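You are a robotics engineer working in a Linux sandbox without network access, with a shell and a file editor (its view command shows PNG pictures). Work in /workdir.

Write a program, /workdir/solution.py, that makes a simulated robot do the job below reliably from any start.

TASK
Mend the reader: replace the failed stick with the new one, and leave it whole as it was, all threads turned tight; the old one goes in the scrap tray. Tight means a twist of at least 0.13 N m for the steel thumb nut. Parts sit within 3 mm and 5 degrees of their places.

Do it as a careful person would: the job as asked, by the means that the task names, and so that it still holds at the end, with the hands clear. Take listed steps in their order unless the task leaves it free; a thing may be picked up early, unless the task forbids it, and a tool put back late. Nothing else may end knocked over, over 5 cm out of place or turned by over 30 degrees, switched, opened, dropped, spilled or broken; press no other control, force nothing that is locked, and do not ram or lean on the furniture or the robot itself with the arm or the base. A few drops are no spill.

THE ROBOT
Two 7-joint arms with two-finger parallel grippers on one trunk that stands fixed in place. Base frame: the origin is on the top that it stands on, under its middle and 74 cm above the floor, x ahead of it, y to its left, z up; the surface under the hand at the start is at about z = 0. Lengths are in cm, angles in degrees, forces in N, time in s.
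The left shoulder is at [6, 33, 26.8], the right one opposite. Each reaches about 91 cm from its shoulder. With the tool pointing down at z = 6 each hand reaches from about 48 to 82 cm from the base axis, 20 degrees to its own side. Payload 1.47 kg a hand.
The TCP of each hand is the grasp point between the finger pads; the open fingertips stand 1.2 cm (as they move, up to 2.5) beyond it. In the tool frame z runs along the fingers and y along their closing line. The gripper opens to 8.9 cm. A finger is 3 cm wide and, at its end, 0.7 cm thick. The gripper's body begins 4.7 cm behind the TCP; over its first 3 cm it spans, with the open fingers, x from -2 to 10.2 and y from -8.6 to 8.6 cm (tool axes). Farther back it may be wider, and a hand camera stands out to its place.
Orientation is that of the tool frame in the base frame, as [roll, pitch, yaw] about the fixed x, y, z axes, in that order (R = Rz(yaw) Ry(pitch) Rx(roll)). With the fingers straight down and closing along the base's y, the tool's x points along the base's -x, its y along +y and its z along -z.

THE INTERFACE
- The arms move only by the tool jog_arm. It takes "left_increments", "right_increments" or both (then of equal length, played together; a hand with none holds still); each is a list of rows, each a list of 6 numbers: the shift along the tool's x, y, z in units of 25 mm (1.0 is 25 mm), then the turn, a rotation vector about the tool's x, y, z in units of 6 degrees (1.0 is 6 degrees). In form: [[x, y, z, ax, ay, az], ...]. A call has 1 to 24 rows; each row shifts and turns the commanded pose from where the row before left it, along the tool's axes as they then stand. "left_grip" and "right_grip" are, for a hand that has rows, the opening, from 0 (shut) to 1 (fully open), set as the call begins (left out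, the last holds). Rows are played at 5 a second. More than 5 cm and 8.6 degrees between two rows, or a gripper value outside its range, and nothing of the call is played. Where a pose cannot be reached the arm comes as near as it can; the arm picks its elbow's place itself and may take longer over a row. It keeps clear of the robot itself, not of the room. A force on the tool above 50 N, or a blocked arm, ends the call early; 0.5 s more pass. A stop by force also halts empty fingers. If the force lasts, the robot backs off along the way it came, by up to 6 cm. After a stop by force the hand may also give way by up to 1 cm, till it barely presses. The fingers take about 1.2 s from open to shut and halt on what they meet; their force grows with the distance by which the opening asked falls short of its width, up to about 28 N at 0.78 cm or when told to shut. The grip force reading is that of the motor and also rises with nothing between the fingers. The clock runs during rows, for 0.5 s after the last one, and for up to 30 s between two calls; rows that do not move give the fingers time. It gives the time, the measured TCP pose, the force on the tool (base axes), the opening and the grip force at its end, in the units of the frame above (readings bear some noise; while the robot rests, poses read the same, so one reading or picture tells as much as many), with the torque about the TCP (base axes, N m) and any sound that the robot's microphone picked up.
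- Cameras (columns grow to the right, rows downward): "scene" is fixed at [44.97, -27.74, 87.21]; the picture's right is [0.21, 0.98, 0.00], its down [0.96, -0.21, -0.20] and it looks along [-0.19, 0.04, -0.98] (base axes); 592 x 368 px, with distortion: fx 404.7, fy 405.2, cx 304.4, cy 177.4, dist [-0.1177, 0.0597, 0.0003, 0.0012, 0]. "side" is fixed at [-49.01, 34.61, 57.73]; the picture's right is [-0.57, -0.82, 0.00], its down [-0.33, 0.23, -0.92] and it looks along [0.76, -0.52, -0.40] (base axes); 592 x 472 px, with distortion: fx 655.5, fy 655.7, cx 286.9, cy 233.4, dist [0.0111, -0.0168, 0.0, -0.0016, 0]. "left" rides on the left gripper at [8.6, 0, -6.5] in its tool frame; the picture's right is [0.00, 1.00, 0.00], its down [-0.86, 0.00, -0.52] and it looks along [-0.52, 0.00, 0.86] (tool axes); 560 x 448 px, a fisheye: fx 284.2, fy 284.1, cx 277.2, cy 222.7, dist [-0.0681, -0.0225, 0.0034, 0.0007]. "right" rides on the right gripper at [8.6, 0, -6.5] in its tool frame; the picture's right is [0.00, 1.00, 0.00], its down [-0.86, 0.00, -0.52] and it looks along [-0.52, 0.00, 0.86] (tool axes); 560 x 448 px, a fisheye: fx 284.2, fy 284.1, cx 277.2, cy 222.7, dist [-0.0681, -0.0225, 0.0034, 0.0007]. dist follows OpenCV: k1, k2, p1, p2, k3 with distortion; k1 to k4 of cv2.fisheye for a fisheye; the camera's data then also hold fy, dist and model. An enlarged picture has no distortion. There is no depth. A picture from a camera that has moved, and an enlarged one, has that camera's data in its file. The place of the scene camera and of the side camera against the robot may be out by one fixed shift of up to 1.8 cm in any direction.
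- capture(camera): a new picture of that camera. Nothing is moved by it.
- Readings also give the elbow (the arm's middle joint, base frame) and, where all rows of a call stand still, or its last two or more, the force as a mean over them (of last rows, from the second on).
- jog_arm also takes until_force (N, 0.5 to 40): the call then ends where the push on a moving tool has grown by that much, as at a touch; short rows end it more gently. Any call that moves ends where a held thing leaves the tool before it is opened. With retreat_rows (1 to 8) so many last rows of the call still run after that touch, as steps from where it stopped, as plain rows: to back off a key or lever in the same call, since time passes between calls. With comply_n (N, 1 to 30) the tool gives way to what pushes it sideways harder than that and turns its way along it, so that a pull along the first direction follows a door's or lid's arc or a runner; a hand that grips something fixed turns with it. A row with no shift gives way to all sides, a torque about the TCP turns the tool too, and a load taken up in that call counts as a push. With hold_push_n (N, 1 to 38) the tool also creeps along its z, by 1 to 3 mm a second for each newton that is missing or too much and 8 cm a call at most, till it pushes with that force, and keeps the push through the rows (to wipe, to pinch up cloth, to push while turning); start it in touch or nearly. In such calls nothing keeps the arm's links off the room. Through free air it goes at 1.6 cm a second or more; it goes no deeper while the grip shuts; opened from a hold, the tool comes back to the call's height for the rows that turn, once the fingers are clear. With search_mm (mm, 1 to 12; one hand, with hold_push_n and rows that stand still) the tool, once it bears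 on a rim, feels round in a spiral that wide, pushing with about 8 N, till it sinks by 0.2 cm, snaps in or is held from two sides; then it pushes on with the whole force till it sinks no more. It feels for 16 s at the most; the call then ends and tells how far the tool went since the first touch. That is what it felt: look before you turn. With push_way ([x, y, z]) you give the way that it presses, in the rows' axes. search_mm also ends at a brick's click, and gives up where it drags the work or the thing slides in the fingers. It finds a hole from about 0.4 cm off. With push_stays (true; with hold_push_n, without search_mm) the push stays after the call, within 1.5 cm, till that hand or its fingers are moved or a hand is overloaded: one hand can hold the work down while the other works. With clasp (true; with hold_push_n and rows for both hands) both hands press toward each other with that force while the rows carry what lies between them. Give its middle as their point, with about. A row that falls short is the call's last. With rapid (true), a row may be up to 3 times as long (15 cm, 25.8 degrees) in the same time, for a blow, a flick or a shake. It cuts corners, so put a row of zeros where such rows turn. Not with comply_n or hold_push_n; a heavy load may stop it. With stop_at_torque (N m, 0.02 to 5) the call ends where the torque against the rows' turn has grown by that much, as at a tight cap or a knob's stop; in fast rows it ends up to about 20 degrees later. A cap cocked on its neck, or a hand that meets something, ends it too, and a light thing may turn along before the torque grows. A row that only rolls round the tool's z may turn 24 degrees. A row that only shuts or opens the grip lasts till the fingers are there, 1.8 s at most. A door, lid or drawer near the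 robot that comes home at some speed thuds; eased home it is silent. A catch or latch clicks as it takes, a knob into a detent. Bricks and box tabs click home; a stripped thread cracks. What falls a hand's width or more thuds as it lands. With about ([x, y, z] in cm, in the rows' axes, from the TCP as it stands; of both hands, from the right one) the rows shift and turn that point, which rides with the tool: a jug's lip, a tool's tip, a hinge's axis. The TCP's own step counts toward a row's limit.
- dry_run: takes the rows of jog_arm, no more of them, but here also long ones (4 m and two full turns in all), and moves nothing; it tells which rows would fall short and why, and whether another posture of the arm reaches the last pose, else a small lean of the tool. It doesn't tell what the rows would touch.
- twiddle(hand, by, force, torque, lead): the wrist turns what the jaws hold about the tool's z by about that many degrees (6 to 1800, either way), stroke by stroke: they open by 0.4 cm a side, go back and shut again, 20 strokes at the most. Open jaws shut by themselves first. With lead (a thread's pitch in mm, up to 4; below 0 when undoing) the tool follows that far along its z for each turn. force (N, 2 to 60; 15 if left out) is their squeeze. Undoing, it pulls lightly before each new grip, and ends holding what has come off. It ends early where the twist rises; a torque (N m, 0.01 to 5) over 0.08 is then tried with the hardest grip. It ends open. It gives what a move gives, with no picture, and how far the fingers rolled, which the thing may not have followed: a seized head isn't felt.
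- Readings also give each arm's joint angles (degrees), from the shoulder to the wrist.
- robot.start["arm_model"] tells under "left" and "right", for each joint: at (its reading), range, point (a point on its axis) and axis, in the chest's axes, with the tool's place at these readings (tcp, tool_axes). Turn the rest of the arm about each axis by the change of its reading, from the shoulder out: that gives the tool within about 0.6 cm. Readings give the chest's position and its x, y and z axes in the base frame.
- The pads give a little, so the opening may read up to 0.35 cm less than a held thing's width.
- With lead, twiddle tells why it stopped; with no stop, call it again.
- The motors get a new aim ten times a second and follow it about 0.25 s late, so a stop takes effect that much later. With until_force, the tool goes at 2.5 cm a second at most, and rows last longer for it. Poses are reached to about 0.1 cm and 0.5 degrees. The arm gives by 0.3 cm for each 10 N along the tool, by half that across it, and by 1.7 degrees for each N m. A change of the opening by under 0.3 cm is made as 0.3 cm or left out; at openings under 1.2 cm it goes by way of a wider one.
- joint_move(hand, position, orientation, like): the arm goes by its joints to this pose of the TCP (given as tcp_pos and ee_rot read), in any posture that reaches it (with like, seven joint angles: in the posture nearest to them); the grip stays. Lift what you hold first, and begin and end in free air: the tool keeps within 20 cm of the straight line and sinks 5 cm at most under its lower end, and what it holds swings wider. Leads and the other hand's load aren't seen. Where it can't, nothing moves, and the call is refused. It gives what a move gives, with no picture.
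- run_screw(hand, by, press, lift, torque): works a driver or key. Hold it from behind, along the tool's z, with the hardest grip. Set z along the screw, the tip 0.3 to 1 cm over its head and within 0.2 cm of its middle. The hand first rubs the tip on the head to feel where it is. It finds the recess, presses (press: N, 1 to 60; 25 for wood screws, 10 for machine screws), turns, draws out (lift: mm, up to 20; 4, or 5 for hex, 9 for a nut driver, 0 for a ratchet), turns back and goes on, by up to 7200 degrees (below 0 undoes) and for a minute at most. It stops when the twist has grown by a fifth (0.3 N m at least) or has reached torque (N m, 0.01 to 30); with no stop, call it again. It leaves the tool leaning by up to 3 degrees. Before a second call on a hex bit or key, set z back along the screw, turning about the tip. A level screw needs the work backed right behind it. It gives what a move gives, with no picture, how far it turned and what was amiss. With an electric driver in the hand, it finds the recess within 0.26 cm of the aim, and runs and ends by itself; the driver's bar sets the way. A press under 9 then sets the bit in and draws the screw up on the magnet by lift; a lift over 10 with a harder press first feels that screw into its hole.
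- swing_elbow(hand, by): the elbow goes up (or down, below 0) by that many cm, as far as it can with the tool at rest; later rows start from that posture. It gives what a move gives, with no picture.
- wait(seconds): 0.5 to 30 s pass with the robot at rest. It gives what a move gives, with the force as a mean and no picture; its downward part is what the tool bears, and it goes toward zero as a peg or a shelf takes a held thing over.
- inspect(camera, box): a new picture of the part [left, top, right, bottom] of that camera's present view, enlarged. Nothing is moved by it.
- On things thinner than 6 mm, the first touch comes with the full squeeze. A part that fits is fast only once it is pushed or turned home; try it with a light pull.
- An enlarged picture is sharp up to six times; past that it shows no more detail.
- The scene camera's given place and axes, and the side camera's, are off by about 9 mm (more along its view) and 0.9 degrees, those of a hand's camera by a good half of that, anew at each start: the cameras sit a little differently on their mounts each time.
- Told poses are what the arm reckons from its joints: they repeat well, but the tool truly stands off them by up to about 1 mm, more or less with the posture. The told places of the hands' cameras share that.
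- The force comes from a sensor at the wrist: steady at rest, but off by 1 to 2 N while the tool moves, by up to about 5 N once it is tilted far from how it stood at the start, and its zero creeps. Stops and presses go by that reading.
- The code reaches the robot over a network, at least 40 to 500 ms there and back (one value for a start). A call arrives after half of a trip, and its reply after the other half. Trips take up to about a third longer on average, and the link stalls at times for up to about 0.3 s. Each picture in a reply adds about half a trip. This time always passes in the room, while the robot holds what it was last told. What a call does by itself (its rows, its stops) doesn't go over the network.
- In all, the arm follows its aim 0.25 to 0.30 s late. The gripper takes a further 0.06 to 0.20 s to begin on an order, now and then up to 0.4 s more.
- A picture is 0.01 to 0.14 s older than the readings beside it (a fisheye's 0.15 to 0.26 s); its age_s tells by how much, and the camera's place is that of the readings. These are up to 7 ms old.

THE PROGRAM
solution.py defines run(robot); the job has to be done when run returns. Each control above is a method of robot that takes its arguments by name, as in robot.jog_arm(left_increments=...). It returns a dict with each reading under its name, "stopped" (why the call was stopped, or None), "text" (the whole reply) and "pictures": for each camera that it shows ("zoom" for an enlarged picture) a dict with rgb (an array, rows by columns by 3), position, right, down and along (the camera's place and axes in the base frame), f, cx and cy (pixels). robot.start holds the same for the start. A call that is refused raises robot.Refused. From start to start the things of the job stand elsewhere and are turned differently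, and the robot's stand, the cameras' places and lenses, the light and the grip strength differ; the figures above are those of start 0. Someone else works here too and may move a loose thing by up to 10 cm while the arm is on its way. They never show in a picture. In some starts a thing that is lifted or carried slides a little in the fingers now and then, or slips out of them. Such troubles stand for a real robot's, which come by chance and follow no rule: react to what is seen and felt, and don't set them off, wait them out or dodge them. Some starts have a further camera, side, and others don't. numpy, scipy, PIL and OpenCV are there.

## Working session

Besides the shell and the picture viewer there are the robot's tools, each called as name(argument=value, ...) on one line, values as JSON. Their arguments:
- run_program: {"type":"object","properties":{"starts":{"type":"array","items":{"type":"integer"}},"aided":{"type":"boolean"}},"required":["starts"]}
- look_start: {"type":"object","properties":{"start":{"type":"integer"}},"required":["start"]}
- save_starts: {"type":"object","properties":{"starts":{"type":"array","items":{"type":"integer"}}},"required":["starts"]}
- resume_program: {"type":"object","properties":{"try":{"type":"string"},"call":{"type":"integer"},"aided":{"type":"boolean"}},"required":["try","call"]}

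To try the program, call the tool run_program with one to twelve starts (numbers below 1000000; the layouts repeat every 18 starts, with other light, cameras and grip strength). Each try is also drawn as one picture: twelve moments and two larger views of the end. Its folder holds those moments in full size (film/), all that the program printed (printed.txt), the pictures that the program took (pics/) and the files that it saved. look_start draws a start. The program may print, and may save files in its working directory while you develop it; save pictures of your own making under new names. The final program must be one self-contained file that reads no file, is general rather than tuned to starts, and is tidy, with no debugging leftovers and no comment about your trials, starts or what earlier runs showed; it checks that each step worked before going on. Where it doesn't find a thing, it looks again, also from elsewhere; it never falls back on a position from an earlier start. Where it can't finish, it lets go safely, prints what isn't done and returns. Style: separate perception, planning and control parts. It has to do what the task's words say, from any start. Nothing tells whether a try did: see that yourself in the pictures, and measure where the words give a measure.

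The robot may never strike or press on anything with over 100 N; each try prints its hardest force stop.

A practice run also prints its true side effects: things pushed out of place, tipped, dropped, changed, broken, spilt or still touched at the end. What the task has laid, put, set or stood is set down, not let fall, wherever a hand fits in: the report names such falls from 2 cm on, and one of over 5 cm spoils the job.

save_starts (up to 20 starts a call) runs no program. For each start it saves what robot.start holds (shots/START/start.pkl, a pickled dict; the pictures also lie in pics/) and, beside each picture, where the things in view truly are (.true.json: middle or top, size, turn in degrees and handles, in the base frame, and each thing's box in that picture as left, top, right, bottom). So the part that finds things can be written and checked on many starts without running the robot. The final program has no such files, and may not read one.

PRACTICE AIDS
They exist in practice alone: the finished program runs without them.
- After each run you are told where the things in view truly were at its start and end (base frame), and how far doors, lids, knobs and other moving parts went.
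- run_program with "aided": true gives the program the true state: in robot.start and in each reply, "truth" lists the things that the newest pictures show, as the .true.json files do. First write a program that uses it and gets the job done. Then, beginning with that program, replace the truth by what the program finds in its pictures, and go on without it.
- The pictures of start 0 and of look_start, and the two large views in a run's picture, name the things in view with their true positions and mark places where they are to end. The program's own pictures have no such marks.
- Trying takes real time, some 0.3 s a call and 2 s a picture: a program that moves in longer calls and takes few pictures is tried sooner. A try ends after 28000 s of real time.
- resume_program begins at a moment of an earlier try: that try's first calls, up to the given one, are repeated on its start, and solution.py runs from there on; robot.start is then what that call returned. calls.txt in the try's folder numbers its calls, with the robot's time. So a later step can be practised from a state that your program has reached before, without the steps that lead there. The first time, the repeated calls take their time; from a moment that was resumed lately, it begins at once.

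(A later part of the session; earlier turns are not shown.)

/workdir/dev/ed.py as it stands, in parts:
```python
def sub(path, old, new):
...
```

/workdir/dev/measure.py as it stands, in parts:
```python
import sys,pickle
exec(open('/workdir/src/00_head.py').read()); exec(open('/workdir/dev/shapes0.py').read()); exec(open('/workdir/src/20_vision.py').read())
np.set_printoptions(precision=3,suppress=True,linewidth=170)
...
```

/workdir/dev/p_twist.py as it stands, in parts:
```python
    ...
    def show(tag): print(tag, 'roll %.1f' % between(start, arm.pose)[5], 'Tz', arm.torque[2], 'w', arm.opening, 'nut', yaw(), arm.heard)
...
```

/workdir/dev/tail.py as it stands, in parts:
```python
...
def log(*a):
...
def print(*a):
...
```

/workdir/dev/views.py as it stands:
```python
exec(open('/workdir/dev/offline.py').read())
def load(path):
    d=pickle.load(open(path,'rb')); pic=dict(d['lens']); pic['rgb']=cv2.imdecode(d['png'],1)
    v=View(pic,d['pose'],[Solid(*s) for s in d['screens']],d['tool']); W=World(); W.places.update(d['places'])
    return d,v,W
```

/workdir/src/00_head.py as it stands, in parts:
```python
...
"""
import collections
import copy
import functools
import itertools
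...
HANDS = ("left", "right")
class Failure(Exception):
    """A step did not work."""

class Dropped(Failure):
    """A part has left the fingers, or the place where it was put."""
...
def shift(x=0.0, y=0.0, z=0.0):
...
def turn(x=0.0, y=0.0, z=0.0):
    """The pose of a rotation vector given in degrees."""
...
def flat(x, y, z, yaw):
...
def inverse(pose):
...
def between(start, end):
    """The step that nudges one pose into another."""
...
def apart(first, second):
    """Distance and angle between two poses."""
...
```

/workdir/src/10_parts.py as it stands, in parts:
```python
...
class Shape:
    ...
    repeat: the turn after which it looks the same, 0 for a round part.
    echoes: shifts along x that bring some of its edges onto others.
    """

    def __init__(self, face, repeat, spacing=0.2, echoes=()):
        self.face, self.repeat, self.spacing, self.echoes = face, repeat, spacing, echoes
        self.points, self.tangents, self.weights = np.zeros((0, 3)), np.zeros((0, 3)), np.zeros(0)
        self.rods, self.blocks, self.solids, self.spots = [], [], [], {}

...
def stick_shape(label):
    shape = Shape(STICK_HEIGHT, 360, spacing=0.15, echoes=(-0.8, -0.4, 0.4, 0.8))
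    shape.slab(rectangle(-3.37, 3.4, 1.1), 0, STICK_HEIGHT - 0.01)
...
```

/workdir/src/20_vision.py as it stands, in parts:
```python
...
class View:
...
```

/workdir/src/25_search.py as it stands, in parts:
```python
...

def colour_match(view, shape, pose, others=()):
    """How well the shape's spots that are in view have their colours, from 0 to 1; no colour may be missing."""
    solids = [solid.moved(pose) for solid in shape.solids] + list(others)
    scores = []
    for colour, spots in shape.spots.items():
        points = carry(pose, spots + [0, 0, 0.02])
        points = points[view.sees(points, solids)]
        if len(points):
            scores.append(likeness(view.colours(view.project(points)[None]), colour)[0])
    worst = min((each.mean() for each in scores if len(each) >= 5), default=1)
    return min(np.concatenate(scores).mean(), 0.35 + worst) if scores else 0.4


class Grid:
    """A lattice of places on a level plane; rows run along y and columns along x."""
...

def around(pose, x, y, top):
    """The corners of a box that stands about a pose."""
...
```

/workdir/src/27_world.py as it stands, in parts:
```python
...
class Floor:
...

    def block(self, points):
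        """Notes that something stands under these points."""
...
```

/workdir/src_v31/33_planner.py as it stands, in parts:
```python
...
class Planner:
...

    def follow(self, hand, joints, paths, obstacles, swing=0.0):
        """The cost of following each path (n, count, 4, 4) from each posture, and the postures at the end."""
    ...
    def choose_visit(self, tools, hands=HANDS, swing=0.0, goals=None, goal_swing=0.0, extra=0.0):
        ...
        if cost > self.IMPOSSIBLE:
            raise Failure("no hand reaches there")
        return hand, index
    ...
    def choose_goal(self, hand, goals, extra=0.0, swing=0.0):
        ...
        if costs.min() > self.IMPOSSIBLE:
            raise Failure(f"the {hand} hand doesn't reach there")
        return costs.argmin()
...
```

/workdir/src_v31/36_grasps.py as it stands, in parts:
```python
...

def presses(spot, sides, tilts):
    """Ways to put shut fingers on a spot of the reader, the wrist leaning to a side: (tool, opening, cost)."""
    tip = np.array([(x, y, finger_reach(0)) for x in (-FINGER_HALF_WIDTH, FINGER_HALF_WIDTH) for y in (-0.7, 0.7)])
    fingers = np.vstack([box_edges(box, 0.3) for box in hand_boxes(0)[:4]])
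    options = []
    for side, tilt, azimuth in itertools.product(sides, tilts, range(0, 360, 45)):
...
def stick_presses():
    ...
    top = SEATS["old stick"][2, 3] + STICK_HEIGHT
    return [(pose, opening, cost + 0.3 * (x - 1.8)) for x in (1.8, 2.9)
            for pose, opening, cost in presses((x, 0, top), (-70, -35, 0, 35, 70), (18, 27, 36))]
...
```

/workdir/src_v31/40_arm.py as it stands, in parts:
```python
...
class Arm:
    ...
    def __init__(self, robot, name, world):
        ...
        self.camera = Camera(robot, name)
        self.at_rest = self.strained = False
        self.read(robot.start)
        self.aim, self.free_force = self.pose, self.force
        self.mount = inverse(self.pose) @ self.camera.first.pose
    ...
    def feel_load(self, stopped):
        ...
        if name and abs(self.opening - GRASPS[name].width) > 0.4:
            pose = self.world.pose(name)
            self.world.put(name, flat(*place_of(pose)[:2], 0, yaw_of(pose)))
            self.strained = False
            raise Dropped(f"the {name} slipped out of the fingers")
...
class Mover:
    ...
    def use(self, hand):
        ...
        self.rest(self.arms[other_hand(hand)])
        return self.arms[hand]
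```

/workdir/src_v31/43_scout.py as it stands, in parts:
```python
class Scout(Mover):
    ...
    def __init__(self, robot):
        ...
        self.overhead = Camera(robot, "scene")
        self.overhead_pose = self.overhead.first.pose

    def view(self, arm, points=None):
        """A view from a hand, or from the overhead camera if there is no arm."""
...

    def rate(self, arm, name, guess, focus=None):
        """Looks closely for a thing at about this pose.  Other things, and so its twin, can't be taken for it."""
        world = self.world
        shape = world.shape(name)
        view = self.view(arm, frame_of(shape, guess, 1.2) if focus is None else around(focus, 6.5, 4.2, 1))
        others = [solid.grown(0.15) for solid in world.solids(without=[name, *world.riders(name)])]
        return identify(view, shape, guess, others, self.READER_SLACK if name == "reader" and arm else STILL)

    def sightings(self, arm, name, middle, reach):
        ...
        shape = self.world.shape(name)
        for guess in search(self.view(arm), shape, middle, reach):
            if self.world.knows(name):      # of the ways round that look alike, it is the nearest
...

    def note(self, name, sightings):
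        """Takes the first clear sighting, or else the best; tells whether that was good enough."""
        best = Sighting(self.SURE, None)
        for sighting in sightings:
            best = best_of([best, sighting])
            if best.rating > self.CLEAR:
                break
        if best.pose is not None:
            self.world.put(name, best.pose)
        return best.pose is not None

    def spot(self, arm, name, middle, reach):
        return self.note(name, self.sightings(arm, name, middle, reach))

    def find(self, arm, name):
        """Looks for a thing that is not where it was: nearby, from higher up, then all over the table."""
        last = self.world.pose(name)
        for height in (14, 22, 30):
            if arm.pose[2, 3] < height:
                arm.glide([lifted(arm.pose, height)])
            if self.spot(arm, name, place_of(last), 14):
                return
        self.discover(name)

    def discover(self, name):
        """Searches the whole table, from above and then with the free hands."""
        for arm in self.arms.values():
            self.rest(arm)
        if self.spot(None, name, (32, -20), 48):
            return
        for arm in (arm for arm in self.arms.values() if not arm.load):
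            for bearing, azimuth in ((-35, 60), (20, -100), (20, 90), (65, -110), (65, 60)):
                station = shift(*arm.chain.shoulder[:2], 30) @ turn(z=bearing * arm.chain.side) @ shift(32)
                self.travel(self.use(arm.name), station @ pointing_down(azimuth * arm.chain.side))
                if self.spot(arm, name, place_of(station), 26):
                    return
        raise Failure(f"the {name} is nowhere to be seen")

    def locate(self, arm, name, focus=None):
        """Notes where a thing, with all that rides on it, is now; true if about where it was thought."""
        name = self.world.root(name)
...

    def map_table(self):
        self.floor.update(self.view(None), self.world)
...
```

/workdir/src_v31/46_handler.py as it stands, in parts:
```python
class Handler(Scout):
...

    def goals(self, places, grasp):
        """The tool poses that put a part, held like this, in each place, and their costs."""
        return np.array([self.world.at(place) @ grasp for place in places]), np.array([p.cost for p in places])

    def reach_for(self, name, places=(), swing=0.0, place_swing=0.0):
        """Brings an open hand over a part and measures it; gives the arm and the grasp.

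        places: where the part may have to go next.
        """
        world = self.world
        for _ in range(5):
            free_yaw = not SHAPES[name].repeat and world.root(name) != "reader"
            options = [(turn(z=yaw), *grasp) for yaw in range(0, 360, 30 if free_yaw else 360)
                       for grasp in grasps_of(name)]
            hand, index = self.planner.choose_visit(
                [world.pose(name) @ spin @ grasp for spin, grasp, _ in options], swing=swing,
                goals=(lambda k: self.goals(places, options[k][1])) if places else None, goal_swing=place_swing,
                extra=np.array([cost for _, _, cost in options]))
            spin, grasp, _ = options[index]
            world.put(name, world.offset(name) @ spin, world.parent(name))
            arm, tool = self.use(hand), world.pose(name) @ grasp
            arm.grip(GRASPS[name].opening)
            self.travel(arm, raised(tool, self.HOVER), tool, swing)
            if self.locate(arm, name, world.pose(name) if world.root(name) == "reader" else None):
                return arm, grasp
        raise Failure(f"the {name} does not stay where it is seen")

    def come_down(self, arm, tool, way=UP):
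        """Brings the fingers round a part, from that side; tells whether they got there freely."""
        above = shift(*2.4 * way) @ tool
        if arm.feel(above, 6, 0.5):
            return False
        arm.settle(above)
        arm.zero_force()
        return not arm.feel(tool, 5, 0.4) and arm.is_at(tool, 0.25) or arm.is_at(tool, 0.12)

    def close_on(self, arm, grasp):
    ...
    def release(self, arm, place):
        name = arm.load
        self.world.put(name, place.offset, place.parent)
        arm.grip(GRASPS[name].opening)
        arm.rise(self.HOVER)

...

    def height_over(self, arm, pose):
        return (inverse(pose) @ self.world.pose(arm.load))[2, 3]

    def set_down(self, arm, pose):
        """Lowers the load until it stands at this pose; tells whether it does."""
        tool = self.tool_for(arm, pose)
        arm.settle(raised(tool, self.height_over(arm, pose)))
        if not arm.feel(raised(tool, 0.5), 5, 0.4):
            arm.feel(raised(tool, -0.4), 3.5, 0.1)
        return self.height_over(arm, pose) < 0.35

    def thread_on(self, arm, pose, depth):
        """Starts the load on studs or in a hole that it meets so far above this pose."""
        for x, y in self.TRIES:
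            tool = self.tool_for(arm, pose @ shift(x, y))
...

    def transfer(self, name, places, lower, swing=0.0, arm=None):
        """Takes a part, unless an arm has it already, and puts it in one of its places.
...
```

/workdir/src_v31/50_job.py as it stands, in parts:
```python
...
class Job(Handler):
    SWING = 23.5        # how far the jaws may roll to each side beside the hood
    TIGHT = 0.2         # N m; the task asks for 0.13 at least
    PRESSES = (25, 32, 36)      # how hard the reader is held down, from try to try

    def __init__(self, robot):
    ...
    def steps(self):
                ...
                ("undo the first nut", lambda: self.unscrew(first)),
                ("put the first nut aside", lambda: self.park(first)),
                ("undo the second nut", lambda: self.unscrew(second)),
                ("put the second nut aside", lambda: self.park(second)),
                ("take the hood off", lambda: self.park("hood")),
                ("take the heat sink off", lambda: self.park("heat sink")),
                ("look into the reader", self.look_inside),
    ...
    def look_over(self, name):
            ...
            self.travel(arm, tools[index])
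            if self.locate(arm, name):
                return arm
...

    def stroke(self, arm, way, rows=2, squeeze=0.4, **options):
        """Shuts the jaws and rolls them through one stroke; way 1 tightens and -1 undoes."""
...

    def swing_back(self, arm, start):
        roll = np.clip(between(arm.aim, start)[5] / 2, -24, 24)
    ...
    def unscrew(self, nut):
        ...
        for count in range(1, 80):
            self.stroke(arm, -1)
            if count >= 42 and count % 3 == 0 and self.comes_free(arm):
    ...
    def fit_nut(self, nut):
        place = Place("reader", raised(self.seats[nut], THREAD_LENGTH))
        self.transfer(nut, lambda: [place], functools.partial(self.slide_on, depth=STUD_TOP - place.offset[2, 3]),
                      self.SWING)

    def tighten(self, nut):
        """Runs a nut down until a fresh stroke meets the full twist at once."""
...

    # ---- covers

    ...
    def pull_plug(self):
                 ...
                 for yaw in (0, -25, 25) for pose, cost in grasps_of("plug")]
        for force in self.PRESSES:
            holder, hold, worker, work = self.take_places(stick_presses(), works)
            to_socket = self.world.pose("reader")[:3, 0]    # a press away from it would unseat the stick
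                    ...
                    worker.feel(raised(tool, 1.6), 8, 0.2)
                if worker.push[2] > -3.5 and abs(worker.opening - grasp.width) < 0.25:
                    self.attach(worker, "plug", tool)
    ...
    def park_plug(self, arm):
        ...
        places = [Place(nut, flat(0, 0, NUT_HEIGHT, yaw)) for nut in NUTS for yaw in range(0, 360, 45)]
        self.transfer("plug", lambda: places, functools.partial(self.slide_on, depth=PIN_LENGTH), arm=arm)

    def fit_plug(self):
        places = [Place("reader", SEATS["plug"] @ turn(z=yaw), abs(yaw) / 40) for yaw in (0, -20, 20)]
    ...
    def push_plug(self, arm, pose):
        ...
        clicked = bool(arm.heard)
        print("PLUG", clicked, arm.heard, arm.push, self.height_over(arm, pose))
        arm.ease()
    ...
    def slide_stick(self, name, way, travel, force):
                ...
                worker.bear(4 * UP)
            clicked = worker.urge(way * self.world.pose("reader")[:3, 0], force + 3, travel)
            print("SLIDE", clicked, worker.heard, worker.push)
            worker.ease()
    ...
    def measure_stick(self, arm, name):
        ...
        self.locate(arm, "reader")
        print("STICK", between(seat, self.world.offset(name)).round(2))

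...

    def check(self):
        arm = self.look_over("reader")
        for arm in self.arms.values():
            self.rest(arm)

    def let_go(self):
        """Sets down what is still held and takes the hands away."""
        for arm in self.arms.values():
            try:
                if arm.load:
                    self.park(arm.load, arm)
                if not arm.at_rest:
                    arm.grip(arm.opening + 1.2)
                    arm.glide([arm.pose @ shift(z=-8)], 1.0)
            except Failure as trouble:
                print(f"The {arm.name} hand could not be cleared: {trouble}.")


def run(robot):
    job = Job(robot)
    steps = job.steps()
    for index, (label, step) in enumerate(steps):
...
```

```bash
cd /workdir && cat > dev/t_regress.py <<'E'
# re-run saved rate/refit views through the present code and compare with the logged rating
exec(open('/workdir/dev/views.py').read())
import re
for run in sys.argv[1:]:
    for l in open(f'{run}/log.txt'):
        m=re.match(r' *(\d+) +\S+ (RATE .*? (?:left|right|None) (\d\.\d\d)|REFIT .*? rating (\d\.\d\d))',l)
        if not m: continue
        old=float(m[3] or m[4]); d,v,W=load(f'{run}/v_{int(m[1]):04d}.pkl'); name=d['name']
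        if d['kind']=='refit':
            shape=SHAPES[name]; oth=W.solids(without=[name]); r,pose=best_fit(v,shape,d['guess'],d['spans'],(0.03,0.03,0.03,0.3,0.3,0.3*bool(shape.repeat)),oth)
        else:
            shape=W.shape(name); oth=[s.grown(.15) for s in W.solids(without=[name,*W.riders(name)])]; r,pose=identify(v,shape,d['guess'],oth,(0,0,0.15,0.3,0.3,0) if name=='reader' and d['tool'] is not None else np.zeros(6))
        if max(old,r)>0.4 and (abs(old-r)>0.06 or apart(d['result'],pose)[0]>0.08 or (d['tool'] is None and 'stick' in name)):
            cols={}
            for c,s in shape.spots.items():
                p=carry(pose,s+[0,0,.02]); p=p[v.sees(p,[x.moved(pose) for x in shape.solids]+list(oth))]
                if len(p): cols[c]=(len(p),round(float(likeness(v.colours(v.project(p)[None]),c).mean()),2))
            print(run[-8:],m[1],d['kind'],name,'overhead' if d['tool'] is None else '',f'{old:.2f} -> {r:.2f}',between(d['result'],pose),cols,flush=True)
E
(timeout 560 python3 dev/t_regress.py runs/031_start20 runs/031_start21 > /tmp/r1.txt 2>&1 &) ; timeout 560 python3 dev/t_regress.py runs/031_start22 runs/031_start23 > /tmp/r2.txt 2>&1; sleep 5; cat /tmp/r1.txt /tmp/r2.txt
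```

```text
_start20 47 rate new stick overhead 0.94 -> 0.94 [-0. -0. -0. -0.  0. -0.] {'green': (12, 1.0), 'copper': (6, 1.0)}
_start20 315 rate reader  0.85 -> 0.36 [-0.  0. -0.  0.  0.  0.] {'grey': (18, 1.0), 'yellow': (6, 0.0)}
_start20 375 rate reader  0.75 -> 0.58 [-0.  0.  0. -0. -0.  0.] {'blue': (11, 0.42), 'grey': (8, 1.0), 'red': (6, 0.83), 'copper': (6, 0.19), 'green': (6, 0.5)}
_start20 458 refit new stick  0.79 -> 0.78 [-0.88 -0.   -0.01 -0.01 -0.03  0.01] {'green': (12, 0.67), 'copper': (6, 1.0)}
_start20 512 rate reader  0.80 -> 0.61 [0. 0. 0. 0. 0. 0.] {'blue': (12, 0.81), 'grey': (11, 1.0), 'green': (12, 0.17), 'copper': (6, 0.5)}
_start20 513 refit new stick  0.65 -> 0.91 [ 0.  0. -0. -0. -0. -0.] {'green': (12, 0.51), 'copper': (6, 1.0)}
_start21 47 rate new stick overhead 0.70 -> 0.65 [ -0.38   0.     0.    -0.    -0.   179.95] {'green': (12, 0.49), 'copper': (6, 1.0)}
_start21 48 rate new stick overhead 0.83 -> 0.83 [-0.  0. -0.  0.  0. -0.] {'green': (12, 0.97), 'copper': (6, 1.0)}
_start21 318 rate reader  0.79 -> 0.35 [-0.  0. -0.  0. -0.  0.] {'grey': (18, 1.0), 'yellow': (9, 0.0)}
_start21 423 rate reader  0.80 -> 0.34 [ 0.  0. -0. -0. -0.  0.] {'blue': (12, 0.83), 'grey': (12, 1.0), 'red': (6, 0.83), 'copper': (6, 0.0), 'green': (6, 0.52)}
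_start21 519 rate old stick overhead 0.44 -> 0.39 [-0.28 -0.   -0.   -0.    0.    0.03] {'red': (4, 1.0), 'copper': (2, 0.0)}
_start21 545 rate old stick  0.46 -> 0.28 [  -1.76    0.      0.     -0.      0.   -179.99] {'red': (1, 1.0)}
_start21 550 rate old stick  0.39 -> 0.78 [-0. -0.  0.  0. -0.  0.] {'copper': (3, 1.0)}
_start21 564 rate old stick  0.42 -> 0.78 [-0.  0.  0. -0. -0.  0.] {'copper': (3, 0.66)}
_start21 565 rate old stick  0.36 -> 0.40 [  -0.9     0.     -0.     -0.     -0.   -179.99] {'red': (2, 1.0), 'copper': (1, 0.0)}
_start21 584 rate old stick  0.44 -> 0.28 [ -1.    -0.    -0.     0.    -0.   179.93] {'red': (3, 1.0), 'green': (2, 0.0)}
_start22 60 rate new stick overhead 0.99 -> 0.99 [-0. -0. -0.  0. -0.  0.] {'green': (12, 1.0), 'copper': (6, 1.0)}
_start22 329 rate reader  0.86 -> 0.36 [ 0. -0. -0. -0.  0.  0.] {'grey': (18, 1.0), 'yellow': (6, 0.0)}
_start22 390 rate reader  0.79 -> 0.51 [ 0.  0. -0. -0. -0.  0.] {'blue': (12, 0.78), 'grey': (12, 1.0), 'red': (6, 0.74), 'copper': (6, 0.14), 'green': (6, 0.64)}
_start22 505 rate reader  0.86 -> 0.36 [ 0. -0.  0. -0.  0.  0.] {'blue': (12, 0.82), 'grey': (12, 1.0), 'green': (9, 0.36), 'copper': (6, 0.0)}
_start22 541 rate reader  0.85 -> 0.67 [-0. -0.  0. -0.  0.  0.] {'blue': (12, 0.6), 'grey': (8, 1.0), 'yellow': (8, 1.0), 'green': (11, 0.18), 'copper': (6, 0.93)}
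_start23 53 rate new stick  0.61 -> 0.26 [-0.  0. -0. -0. -0. -0.] {'green': (12, 0.89), 'copper': (6, 0.0)}
_start23 54 rate new stick  0.53 -> 0.29 [-0. -0.  0.  0. -0. -0.] {'green': (12, 0.67), 'copper': (6, 0.07)}
_start23 325 rate reader  0.81 -> 0.36 [-0.  0. -0. -0.  0. -0.] {'grey': (18, 1.0), 'yellow': (9, 0.0)}
_start23 340 rate reader  0.86 -> 0.65 [-0. -0.  0. -0.  0. -0.] {'blue': (12, 0.94), 'grey': (12, 1.0), 'red': (6, 1.0), 'copper': (6, 1.0), 'green': (5, 0.2), 'yellow': (9, 1.0)}
_start23 341 rate reader  0.86 -> 0.65 [-0.  0. -0. -0.  0. -0.] {'blue': (12, 0.94), 'grey': (12, 1.0), 'red': (6, 1.0), 'copper': (6, 1.0), 'green': (5, 0.2), 'yellow': (9, 1.0)}
_start23 391 rate reader  0.91 -> 0.57 [-0.  0.  0. -0. -0. -0.] {'blue': (12, 0.81), 'grey': (12, 1.0), 'red': (6, 1.0), 'copper': (6, 1.0), 'green': (6, 0.13)}
_start23 392 rate reader  0.79 -> 0.41 [-0.  0.  0. -0. -0. -0.] {'blue': (12, 0.81), 'grey': (12, 1.0), 'red': (6, 0.51), 'copper': (6, 0.37), 'green': (6, 0.06)}
_start23 393 refit old stick  0.78 -> 0.65 [-0.  0. -0. -0.  0.  0.] {'red': (6, 1.0), 'copper': (6, 1.0), 'green': (6, 0.14)}
_start23 394 rate reader  0.94 -> 0.53 [ 0.  0. -0. -0. -0. -0.] {'blue': (12, 0.81), 'grey': (12, 1.0), 'red': (6, 0.96), 'copper': (6, 1.0), 'green': (6, 0.09)}
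_start23 397 rate reader  0.80 -> 0.70 [-0.  0. -0.  0. -0. -0.] {'blue': (8, 0.27), 'grey': (9, 1.0), 'red': (3, 1.0), 'copper': (3, 1.0), 'green': (4, 1.0)}
_start23 461 rate new stick  0.60 -> 0.25 [-0. -0. -0. -0. -0. -0.] {'green': (12, 1.0), 'copper': (6, 0.0)}
_start23 463 rate new stick  0.60 -> 0.23 [  -0.87    0.     -0.     -0.      0.   -178.89] {'green': (9, 0.67), 'copper': (6, 0.0)}
_start23 464 rate new stick  0.63 -> 0.28 [-0.  0. -0. -0.  0.  0.] {'green': (9, 0.67), 'copper': (6, 0.0)}
_start23 472 rate new stick  0.55 -> 0.29 [ -1.99  -0.04  -0.    -0.    -0.   179.68] {'green': (12, 0.53), 'copper': (6, 0.0)}
_start23 474 rate new stick  0.57 -> 0.29 [ -1.54  -0.04  -0.    -0.    -0.   179.71] {'green': (12, 0.51), 'copper': (6, 0.0)}
_start23 475 rate new stick  0.42 -> 0.17 [ 0.  0. -0.  0. -0. -0.] {'green': (12, 0.7), 'copper': (6, 0.0)}
_start23 476 rate new stick  0.57 -> 0.25 [-0.59  0.    0.   -0.    0.    0.01] {'green': (9, 0.67), 'copper': (6, 0.0)}
_start23 484 rate new stick  0.65 -> 0.27 [ 0.  0.  0.  0.  0. -0.] {'green': (12, 0.75), 'copper': (6, 0.0)}
_start23 486 rate new stick  0.64 -> 0.27 [ 0. -0.  0.  0. -0. -0.] {'green': (12, 0.75), 'copper': (6, 0.0)}
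_start23 488 rate new stick  0.63 -> 0.26 [ -1.57   0.     0.    -0.     0.   179.9 ] {'green': (12, 0.51), 'copper': (6, 0.0)}
_start23 495 rate new stick  0.64 -> 0.27 [-0. -0.  0.  0. -0.  0.] {'green': (12, 0.75), 'copper': (6, 0.0)}
_start23 497 rate new stick  0.62 -> 0.29 [ -2.    -0.04  -0.    -0.    -0.   179.68] {'green': (12, 0.57), 'copper': (6, 0.0)}
_start23 498 rate new stick  0.64 -> 0.26 [ -1.57   0.01   0.    -0.    -0.   179.9 ] {'green': (12, 0.5), 'copper': (6, 0.0)}
```

```bash
cd /workdir && cat > /tmp/e3.py <<'E'
exec(open('/workdir/dev/ed.py').read())
sub('10_parts.py','''    echoes: shifts along x that bring some of its edges onto others.
    """

    def __init__(self, face, repeat, spacing=0.2, echoes=()):
        self.face, self.repeat, self.spacing, self.echoes = face, repeat, spacing, echoes
''','''    echoes: shifts along x that bring some of its edges onto others.
    telltales: the colours without which it is something else.
    """

    def __init__(self, face, repeat, spacing=0.2, echoes=(), telltales=()):
        self.face, self.repeat, self.spacing, self.echoes, self.telltales = face, repeat, spacing, echoes, telltales
''')
sub('10_parts.py','echoes=(-0.8, -0.4, 0.4, 0.8))','echoes=(-0.8, -0.4, 0.4, 0.8), telltales=(label, "copper"))')
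between('25_search.py','def colour_match','class Grid','''def colour_match(view, shape, pose, others=()):
    """How well the shape's spots that are in view have their colours, from 0 to 1."""
    solids = [solid.moved(pose) for solid in shape.solids] + list(others)
    scores = {}
    for colour, spots in shape.spots.items():
        points = carry(pose, spots + [0, 0, 0.02])
        points = points[view.sees(points, solids)]
        if len(points):
            scores[colour] = likeness(view.colours(view.project(points)[None]), colour)[0]
    limits = [0.35 + np.mean(scores.get(colour, 0)) for colour in shape.telltales]
    return min([np.concatenate(list(scores.values())).mean() if scores else 0.4] + limits)


''')

# ---- grasps
sub('36_grasps.py','''def presses(spot''','''def clear_of_table(tools, poses):
    """Whether each tool can bring its load to that pose, or near enough to let it go there."""
    def lowest(points):
        return (tools[:, 2, :3] @ points.T).min(1) + tools[:, 2, 3]

    return (lowest(HAND_BODY) > 0.8) & (lowest(finger_points(2.0)) > poses[:, 2, 3] - 1.15)


def fallen_grasps(name, pose, solids, random):
    """The ways to hold a part that lies anyhow among these solids: (spin of the part, grasp, cost)."""
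    grasp, shape = GRASPS[name], SHAPES[name]
    if shape.repeat:
        headings = list(itertools.product((0,), (0, 180), (0, -15, 15, -30, 30)))
    else:
        level = np.degrees(np.arctan2(pose[2, 1], pose[2, 0]))
        headings = list(itertools.product(level + np.arange(0, 360, 30), (0,), range(-180, 180, 15)))
    spots = np.array(list(itertools.product(np.linspace(-2.2, 2.2, 5) if shape.repeat else (0,),   # along the part
                                            (0, -1.1, 1.1), (0.55, 0.35, 0.2, 0))))     # across the pad, and up it
    spot_costs = 0.5 * np.abs(spots[:, :2]).sum(1) + 4 * tightness(spots[:, 2], 0.45, 0)
    waist, tip = shape.corners()[:, 2].max() / 2, finger_reach(grasp.width)
    fingers = np.vstack([finger_points(grasp.opening), finger_points(grasp.width)])
    fingers = fingers[fingers[:, 2] > tip - 3]

    def room(tools, points):
        points = np.einsum("nij,pj->npi", tools[:, :3, :3], points) + tools[:, None, :3, 3]
        return np.min([points[..., 2]] + [solid.distance(points) for solid in solids], axis=(0, 2))

    options = []
    for spin, azimuth, tilt in headings:
        frame, heading = pose @ turn(z=spin), pointing_down(azimuth, tilt)
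        lean, roll = 180 - lean_of(frame @ heading), abs(frame[2, 1])
        if lean < 66 and roll < 0.65:
            grasps = np.array([shift(along, 0, waist) @ heading @ shift(across, 0, up - tip) for along, across, up in spots])
            gaps = np.minimum(room(frame @ grasps, fingers), room(frame @ grasps, HAND_BODY) - 0.6)
            costs = spot_costs + 3 * tightness(gaps, 0.35, 0.05) + 100 * (gaps < 0.05) + random.uniform(0, 0.7, len(gaps))
            if costs.min() < 100:
                options.append((turn(z=spin), grasps[costs.argmin()],
                                costs.min() + lean / 60 + 2 * roll + abs(tilt) / 30 * bool(shape.repeat)))
    if not options:
        raise Failure(f"the fingers can't get at the {name} where it lies")
    return options


def presses(spot''')
sub('36_grasps.py','cost + 0.3 * (x - 1.8))','cost + 0.6 * (x - 1.8))')
sub('36_grasps.py','''    fingers = np.vstack([box_edges(box, 0.3) for box in hand_boxes(0)[:4]])
    options = []''','''    fingers, options = finger_points(0), []''')

# ---- arm
sub('40_arm.py','''            self.strained = False
            raise Dropped''','''            self.strained = False
            self.grip(GRASPS[name].opening)
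            raise Dropped''')
sub('40_arm.py','''        return self.arms[hand]''','''        return self.arms[hand]

    def hover_over(self, place, height, azimuths=range(0, 360, 45)):
        """Brings an empty hand over a place, its camera toward one of the azimuths; gives its arm."""
        tools = [shift(*place[:2], height) @ pointing_down(azimuth) for azimuth in azimuths]
        hand, index = self.planner.choose_visit(tools, [hand for hand in HANDS if not self.arms[hand].load])
        arm = self.use(hand)
        self.travel(arm, tools[index])
        return arm''')

# ---- scout
sub('43_scout.py','''        self.overhead_pose = self.overhead.first.pose
''','''        self.overhead_pose = self.overhead.first.pose
        self.fallen = {}    # the parts that lie anyhow, each with the views that showed it
''')
sub('43_scout.py','''    def rate(self, arm, name, guess, focus=None):
        """Looks closely for a thing at about this pose.  Other things, and so its twin, can't be taken for it."""
        world = self.world
        shape = world.shape(name)
        view = self.view(arm, frame_of(shape, guess, 1.2) if focus is None else around(focus, 6.5, 4.2, 1))
        others = [solid.grown(0.15) for solid in world.solids(without=[name, *world.riders(name)])]
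        return identify(view, shape, guess, others, self.READER_SLACK if name == "reader" and arm else STILL)
''','''    def all_but(self, name):
        """The other things, made a little larger so that none, and so no twin, can be taken for this one."""
        return [solid.grown(0.15) for solid in self.world.solids(without=[name, *self.world.riders(name)])]

    def rate(self, arm, name, guess, focus=None):
        """Looks closely for a thing at about this pose."""
        shape = self.world.shape(name)
        view = self.view(arm, frame_of(shape, guess, 1.3) if focus is None else around(focus, 6.5, 4.2, 1))
        slack = self.READER_SLACK if name == "reader" and arm else STILL
        return identify(view, shape, guess, self.all_but(name), slack)
''')
sub('43_scout.py','for guess in search(self.view(arm), shape, middle, reach):','for _, guess in search(self.view(arm), shape, middle, reach):')
between('43_scout.py','    def note(self','    def map_table','''    def note(self, name, sightings):
        """Takes the first clear sighting, or else the best one if that is good enough; gives its rating or 0."""
        best = Sighting(0.0, None)
        for sighting in sightings:
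            best = best_of([best, sighting])
            if best.rating > self.CLEAR:
                break
        if best.rating < self.SURE:
            return 0.0
        self.world.put(name, best.pose)
        return best.rating

    def spot(self, arm, name, middle, reach):
        return self.note(name, self.sightings(arm, name, middle, reach))

    def tour(self, places, height):
        """Brings an empty hand over each of the places that one can reach; yields its arm and the place."""
        for place in places:
            with contextlib.suppress(Unreachable):
                yield self.hover_over(place, height), place

    def find(self, arm, name):
        """Looks for a thing that is not where it was: nearby, from higher up, then all over the table."""
        last = self.world.pose(name)
        for height in (14, 22, 30):
            if arm.pose[2, 3] < height:
                arm.glide([lifted(arm.pose, height)])
            if self.spot(arm, name, place_of(last), 14):
                return
        if name in GRASPS and not arm.load:
            raise Dropped(f"the {name} is not where it was")
        self.discover(name)

    def discover(self, name):
        """Searches the table about the reader: from above, then with the hands where that left doubt."""
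        for arm in self.arms.values():
            self.rest(arm)
        middle = place_of(self.world.pose("reader")) if self.world.knows("reader") else np.array([28.0, -14.0, 0.0])
        rating = self.spot(None, name, middle, 40)
        if rating > self.CLEAR:
            return
        places = [place_of(self.world.pose(name))] if rating else []
        for arm, place in self.tour(places + self.floor.least_known(middle), 27):
            if self.spot(arm, name, place, 18):
                return
        raise Failure(f"the {name} is nowhere to be seen")

    def locate(self, arm, name, focus=None):
        """Notes where a thing, with all that rides on it, is now; true if about where it was thought."""
        name = self.world.root(name)
        before = self.world.pose(name)
        if name in self.fallen:
            if not self.follow_fallen(arm, name):
                raise Dropped(f"the {name} is not where it fell")
        else:
            here = self.rate(arm, name, flat(*place_of(before)[:2], 0, yaw_of(before)), focus)
            if not self.note(name, itertools.chain([here], self.sightings(arm, name, place_of(before), 12))):
                self.find(arm, name)
                return False
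        return near(name, before, self.world.pose(name), 1.3, 8)

    def refit(self, arm, name, spans):
        """Looks how a part sits in its place or in the fingers; tells whether it was seen there."""
        shape, guess = SHAPES[name], self.world.pose(name)
        view = self.view(arm, frame_of(shape, guess, 0.7))
        slack = (0.03, 0.03, 0.03, 0.3, 0.3, 0.3 * bool(shape.repeat))
        rating, pose = best_fit(view, shape, guess, spans, slack, self.world.solids(without=[name]))
        if rating > self.SURE:
            self.world.move(name, pose)
        return rating > self.SURE

    def rate_fallen(self, arm, name, guess, views=()):
        """Looks closely for a part that lies anyhow, and fits it with the earlier views; gives all views too."""
        views = [*views, self.view(arm, frame_of(FALLEN_SHAPES[name], guess, 2.2))]
        return fit_fallen(views, FALLEN_SHAPES[name], guess, self.all_but(name), self.planner.random), views

    def follow_fallen(self, arm, name):
        """Adds a view to those of a fallen part; tells whether they all agree."""
        sighting, views = self.rate_fallen(arm, name, self.world.pose(name), self.fallen[name][:2])
        if sighting.rating > self.SURE:
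            self.world.put(name, sighting.pose)
            self.fallen[name] = views
        return sighting.rating > self.SURE

    def find_fallen(self, name):
        """Looks for a part that lies anyhow, from all sides and then farther off, until two views agree on it."""
        grid, last = self.floor.grid, place_of(self.world.pose(name))
        for arm in self.arms.values():
            if arm.pose[2, 3] < 13:
                arm.glide([lifted(arm.pose, 13)], 1.5)
        tops = grid.grown(self.floor.terrain(self.world, without=[name]), SHAPES[name].radius + 1)
        offsets = np.vstack([[0, 0], polygon(0, 0, 6, 3), polygon(0, 0, 16, 6), polygon(0, 0, 30, 10)])
        for arm, place in self.tour(last[:2] + offsets, 16):
            guesses = search_fallen(self.view(arm), name, place, 11, functools.partial(grid.read, tops))
            looks = [self.rate_fallen(arm, name, guess) for guess in guesses]
            sighting, views = max(looks, key=lambda look: look[0].rating, default=(Sighting(0.0, None), []))
            if sighting.rating > self.SURE:
                self.world.put(name, sighting.pose)
                self.fallen[name], azimuth = views, yaw_of(arm.pose)
                for side in (1, -1):
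                    arm = self.hover_over(place_of(sighting.pose), 12, azimuth + side * np.array([70, 100, 130]))
                    if self.follow_fallen(arm, name):
                        return
        raise Failure(f"the {name} is nowhere to be seen")

''')
sub('00_head.py','import collections\n','import collections\nimport contextlib\n')
sub('00_head.py','''class Dropped(''','''class Unreachable(Failure):
    """No hand gets to a pose."""


class Dropped(''')
sub('33_planner.py','raise Failure("no hand reaches there")','raise Unreachable("no hand reaches there")')
sub('33_planner.py','raise Failure(f"the {hand} hand doesn\'t reach there")','raise Unreachable(f"the {hand} hand doesn\'t reach there")')
sub('25_search.py','def around(pose','''def near(name, first, second, distance, angle):
    """Whether two poses of a part are alike, but for turns that don't show."""
    change = inverse(first) @ second
    repeat = SHAPES[name].repeat
    spin = abs(wrap(yaw_of(change) * 360 / repeat)) * repeat / 360 if repeat else 0
    return np.linalg.norm(place_of(change)) < distance and max(lean_of(change), spin) < angle


def around(pose''')
sub('27_world.py','''    def block(self, points):''','''    def least_known(self, middle):
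        """Places about the middle, those first near which the most is unseen."""
        places = Grid(middle - 30, middle + 31, 15).points().reshape(-1, 3)
        distances = np.linalg.norm(places - middle, axis=1)
        unseen = self.grid.read(cv2.blur((~self.known).astype(np.float32), (45, 45)), places)
        return [places[k] for k in np.argsort(distances / 60 - np.sqrt(np.maximum(unseen, 0))) if distances[k] < 35]

    def block(self, points):''')

# ---- handler
between('46_handler.py','    def goals(self','    def come_down','''    def goals(self, places, grasp):
        """The tool poses that put a part, held like this, in each place, and their costs."""
        poses = np.array([self.world.at(place) for place in places])
        return poses @ grasp, [place.cost for place in places] + 100 * ~clear_of_table(poses @ grasp, poses)

    def ways_to_hold(self, name, places):
        """The grasps of a part where it is: (spin of the part, grasp, cost)."""
        world = self.world
        if name in self.fallen:
            options = fallen_grasps(name, world.pose(name), world.solids(without=[name]), self.planner.random)
            return [(spin, grasp, cost + self.goals(places, grasp)[1].min()) for spin, grasp, cost in options]
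        free_yaw = not SHAPES[name].repeat and world.root(name) != "reader"
        return [(turn(z=yaw), *grasp) for yaw in range(0, 360, 30 if free_yaw else 360) for grasp in grasps_of(name)]

    def reach_for(self, name, places=(), swing=0.0, place_swing=0.0):
        """Brings an open hand over a part and measures it; gives the arm and the grasp.

        places: where the part may have to go next.
        """
        world = self.world
        for _ in range(5):
            options = self.ways_to_hold(name, places)
            hand, index = self.planner.choose_visit(
                [world.pose(name) @ spin @ grasp for spin, grasp, _ in options], swing=swing,
                goals=(lambda k: self.goals(places, options[k][1])) if places else None, goal_swing=place_swing,
                extra=np.array([cost for _, _, cost in options]))
            spin, grasp, _ = options[index]
            world.put(name, world.offset(name) @ spin, world.parent(name))
            arm, tool = self.use(hand), world.pose(name) @ grasp
            arm.grip(GRASPS[name].opening)
            self.travel(arm, raised(tool, self.HOVER), tool, swing)
            if self.locate(arm, name, world.pose(name) if world.root(name) == "reader" else None):
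                return arm, grasp
        raise Failure(f"the {name} does not stay where it is seen")

''')
sub('46_handler.py','''    def come_down(self, arm, tool, way=UP):
        """Brings the fingers round a part, from that side; tells whether they got there freely."""
        above = shift(*2.4 * way) @ tool
''','''    def come_down(self, arm, tool, way=UP):
        """Brings the fingers round a part, from that side; tells whether they got there freely."""
        above = shift(*2.4 * unit(way - way @ tool[:3, 1] * tool[:3, 1])) @ tool
''')
sub('46_handler.py','''        self.world.put(name, place.offset, place.parent)
''','''        self.world.put(name, place.offset, place.parent)
        self.fallen.pop(name, None)
''')
between('46_handler.py','    def height_over','    def thread_on','''    def height_over(self, arm, pose):
        return self.world.pose(arm.load)[2, 3] - pose[2, 3]

    def set_down(self, arm, pose):
        """Lowers the load until it stands at this pose, or the fingers touch just short of it; tells whether it went."""
        droop = -carry(self.tool_for(arm, pose), finger_points(arm.opening))[:, 2].min()
        pose = raised(pose, max(droop, 0))
        tool = self.tool_for(arm, pose)
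        arm.settle(raised(tool, self.height_over(arm, pose)))
        if not arm.feel(raised(tool, 0.5), 5, 0.4):
            arm.feel(raised(tool, -0.4), 3.5, 0.1)
        return self.height_over(arm, pose) < 0.35

''')
between('46_handler.py','    def transfer(self',None,'''    def put_aside(self, arm, pose):
        """Lowers the load to one of its refuges; tells whether it went."""
        if arm.load != "plug" or lean_of(pose) > 45:
            return self.set_down(arm, pose)
        self.slide_on(arm, pose, PIN_LENGTH)
        return self.height_over(arm, pose) < PIN_LENGTH - 0.3

    def refuges(self, name):
        """Where a part can wait.  The plug can't stand on its pin, so it is stood in the bore of a nut."""
        if name == "plug":
            places = [Place(nut, flat(0, 0, NUT_HEIGHT, yaw)) for nut in NUTS for yaw in range(0, 360, 45)]
        else:
            places = self.parking.places(name)
        if name in self.fallen and name in LYING:   # if one grasp can't right it, it is laid where the next one can
            spots = [place.offset for place in self.parking.places(name, 40)]
            costs = self.planner.ease_of([spot @ shift(-2, 0, 2.5) @ pointing_down(0, -60) for spot in spots])
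            places += [Place(None, spots[k] @ rest, 4 + costs[k]) for k in np.argsort(costs)[:8] for rest in LYING[name]]
        return places

    def move_part(self, name, places, lower, swing=0.0):
        """One try to put a part, which a hand may have already, in one of its places."""
        arm = self.arms.get(self.world.parent(name)) or self.take(name, places, swing)
        place = self.carry_to(arm, places, swing)
        if lower(arm, self.world.at(place)):
            self.release(arm, place)
            return self.confirm(arm, name)
        arm.rise(2.5)
        if place.parent is None:
            self.floor.block(carry(place.offset, SHAPES[name].corners()))
        return False

    def transfer(self, name, places=None, lower=None, swing=0.0):
        """Puts a part in one of its places, or aside if none is given.  One that fell is first put aside.

        lower: brings an arm's load down to a pose and tells whether it went.
        """
        for _ in range(9):
            try:
                if places is None or name in self.fallen:
                    if self.move_part(name, self.refuges(name), self.put_aside) and places is None:
                        return
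                elif self.move_part(name, places, lower, swing):
                    return
            except Dropped as drop:
                print(f"Trouble: {drop}; looking for it.")
                self.find_fallen(name)
        raise Failure(f"the {name} does not go into its place")

    def confirm(self, arm, name):
        """Looks whether a part that was let go stands in its place; if not, it counts as fallen."""
        world = self.world
        place = Place(world.parent(name), world.offset(name))
        if place.parent:
            self.locate(arm, name, world.pose(name) if place.parent == "reader" else None)
        limits = (1.0, 8) if place.parent in (None, "tray") else (0.35, 4)
        spans = (0.5, 0.3, 0.2, 0, 2, 0) if "stick" in name else (0.5, 0.5, 0, 0, 0, 3 * bool(SHAPES[name].repeat))
        upright = lean_of(world.pose(name)) < 45
        if not (upright and self.refit(arm, name, spans) and near(name, world.at(place), world.pose(name), *limits)):
            self.find_fallen(name)
            if not (upright and near(name, world.at(place), world.pose(name), *limits)):
                return False
            del self.fallen[name]
            world.put(name, inverse(world.at(Place(place.parent, UPRIGHT))) @ world.pose(name), place.parent)
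        if place.parent and SHAPES[name].repeat < 360:      # it is centred by its bore or pin
            world.put(name, place.offset, place.parent)
        return True
''')
sub('33_planner.py','''    def follow(self, hand''','''    def ease_of(self, tools):
        """The cost of each tool pose for the hand that reaches it better."""
        return np.min([self.postures(hand, tools, self.obstacles(hand))[1] for hand in HANDS], 0)

    def follow(self, hand''')

# ---- job
sub('50_job.py','''    TIGHT = 0.2         # N m; the task asks for 0.13 at least
    PRESSES = (25, 32, 36)      # how hard the reader is held down, from try to try
''','''    TIGHT, JUST_TIGHT = 0.22, 0.17      # N m, the second for jaws that slip; the task asks for 0.13 at least
    PLUG_HOLDS, STICK_HOLDS = (31, 35, 38), (25, 32, 36)    # how hard the reader is held down, from try to try
''')
t=open('/workdir/src/50_job.py').read().replace('self.park(first)','self.transfer(first)').replace('self.park(second)','self.transfer(second)').replace('self.park("hood")','self.transfer("hood")').replace('self.park("heat sink")','self.transfer("heat sink")')
t=t.replace('lambda: [place]','[place]').replace('lambda: places','places')
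open('/workdir/src/50_job.py','w').write(t)
between('50_job.py','            pose = self.world.pose(name)\n            tools','            if self.locate(arm, name):','''            pose = self.world.pose(name)
            arm = self.hover_over(place_of(pose), 12, yaw_of(pose) + np.arange(0, 360, 45))
''')
between('50_job.py','    def stroke(self','    def swing_back','''    def stroke(self, arm, way, firm, **options):
        """Shuts the jaws and rolls them through one stroke, a firm one slowly; way 1 tightens and -1 undoes."""
        rows, squeeze = (12, 1.0) if firm else (2, 0.4)
        roll = [0, 0, 0, 0, 0, way * 2 * self.SWING / rows]
        stopped = arm.jog([STILL] + [roll] * rows, NUT_GRASP.width - squeeze, **options)
        if abs(arm.opening - NUT_GRASP.width) > 0.3:
            raise Failure("the nut is not between the fingers")
        return stopped

''')
sub('50_job.py','self.stroke(arm, -1)','self.stroke(arm, -1, firm=count <= 2)')
between('50_job.py','    def tighten(self','    # ---- covers','''    def run_down(self, arm, start):
        """Turns a nut until two strokes in a row have ended at the full twist; tells whether they did."""
        stops = 0
        for count in range(70):
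            twist = self.TIGHT if count < 56 else self.JUST_TIGHT
            stopped = self.stroke(arm, 1, firm=stops > 0 or count >= 40, stop_at_torque=twist)
            stops = stops + 1 if stopped and "torque" in stopped else 0
            if stops == 2:
                return True
            self.swing_back(arm, start)
        return False

    def tighten(self, nut):
        for _ in range(3):
            arm, start = self.grab_nut(nut, 1)
            tight = self.run_down(arm, start)
            arm.grip(NUT_GRASP.opening)
            arm.rise(self.HOVER)
            self.world.put(nut, self.seats[nut], "reader")
            self.locate(arm, nut, self.seat(nut))
            seen = self.refit(arm, nut, (0, 0, 0.7, 0, 0, 0))
            if tight and seen and near(nut, self.seat(nut), self.world.pose(nut), 0.25, 4):
                return
        raise Failure(f"the {nut} does not come tight on the hood")

''')
sub('50_job.py','''        for force in self.PRESSES:
            holder, hold, worker, work = self.take_places(stick_presses(), works)''','''        for force in self.PLUG_HOLDS:
            holder, hold, worker, work = self.take_places(stick_presses(), works)''')
between('50_job.py','                if worker.push[2] > -3.5','    def fit_plug','''                is_out = worker.push[2] > -3.5 and abs(worker.opening - grasp.width) < 0.25
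                worker.ease()
                if is_out:
                    self.attach(worker, "plug", tool)
            holder.ease()
            if not worker.load:
                worker.grip(grasp.opening)
            self.stand_back(holder, worker)
            if worker.load:
                return self.transfer("plug")
        raise Failure("the plug does not come out")

''')
t=open('/workdir/src/50_job.py').read().replace('in self.PRESSES','in self.STICK_HOLDS')
t='\n'.join(l for l in t.split('\n') if not l.strip().startswith(('print("PLUG"','print("SLIDE"','print("STICK"')))
t=t.replace('            clicked = worker.urge(way','            worker.urge(way')
open('/workdir/src/50_job.py','w').write(t)
between('50_job.py','    def check(self','def run(robot)','''    def check(self):
        """A last look at the whole reader; then the hands go away."""
        self.look_over("reader")
        for arm in self.arms.values():
            self.rest(arm)

    def let_go(self):
        """Sets down what is still held and takes the hands away."""
        for arm in self.arms.values():
            try:
                if arm.load:
                    self.transfer(arm.load)
                if not arm.at_rest:
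                    arm.ease()
                    arm.grip(arm.opening + 1.2)
                    arm.glide([arm.pose @ shift(z=-8)], 1.0)
            except Failure as trouble:
                print(f"The {arm.name} hand could not be cleared: {trouble}.")


''')
E
python3 /tmp/e3.py && python3 dev/build.py final && python3 dev/undefined.py; awk 'length>120{print FILENAME": "FNR}' src/*.py
```

```text
undefined {}
attrs set()
unused []
long lines [1341, 1351, 1445, 1447, 2078, 2126]
src/33_planner.py: 201
src/33_planner.py: 211
src/36_grasps.py: 58
src/36_grasps.py: 60
src/46_handler.py: 125
src/46_handler.py: 173
```

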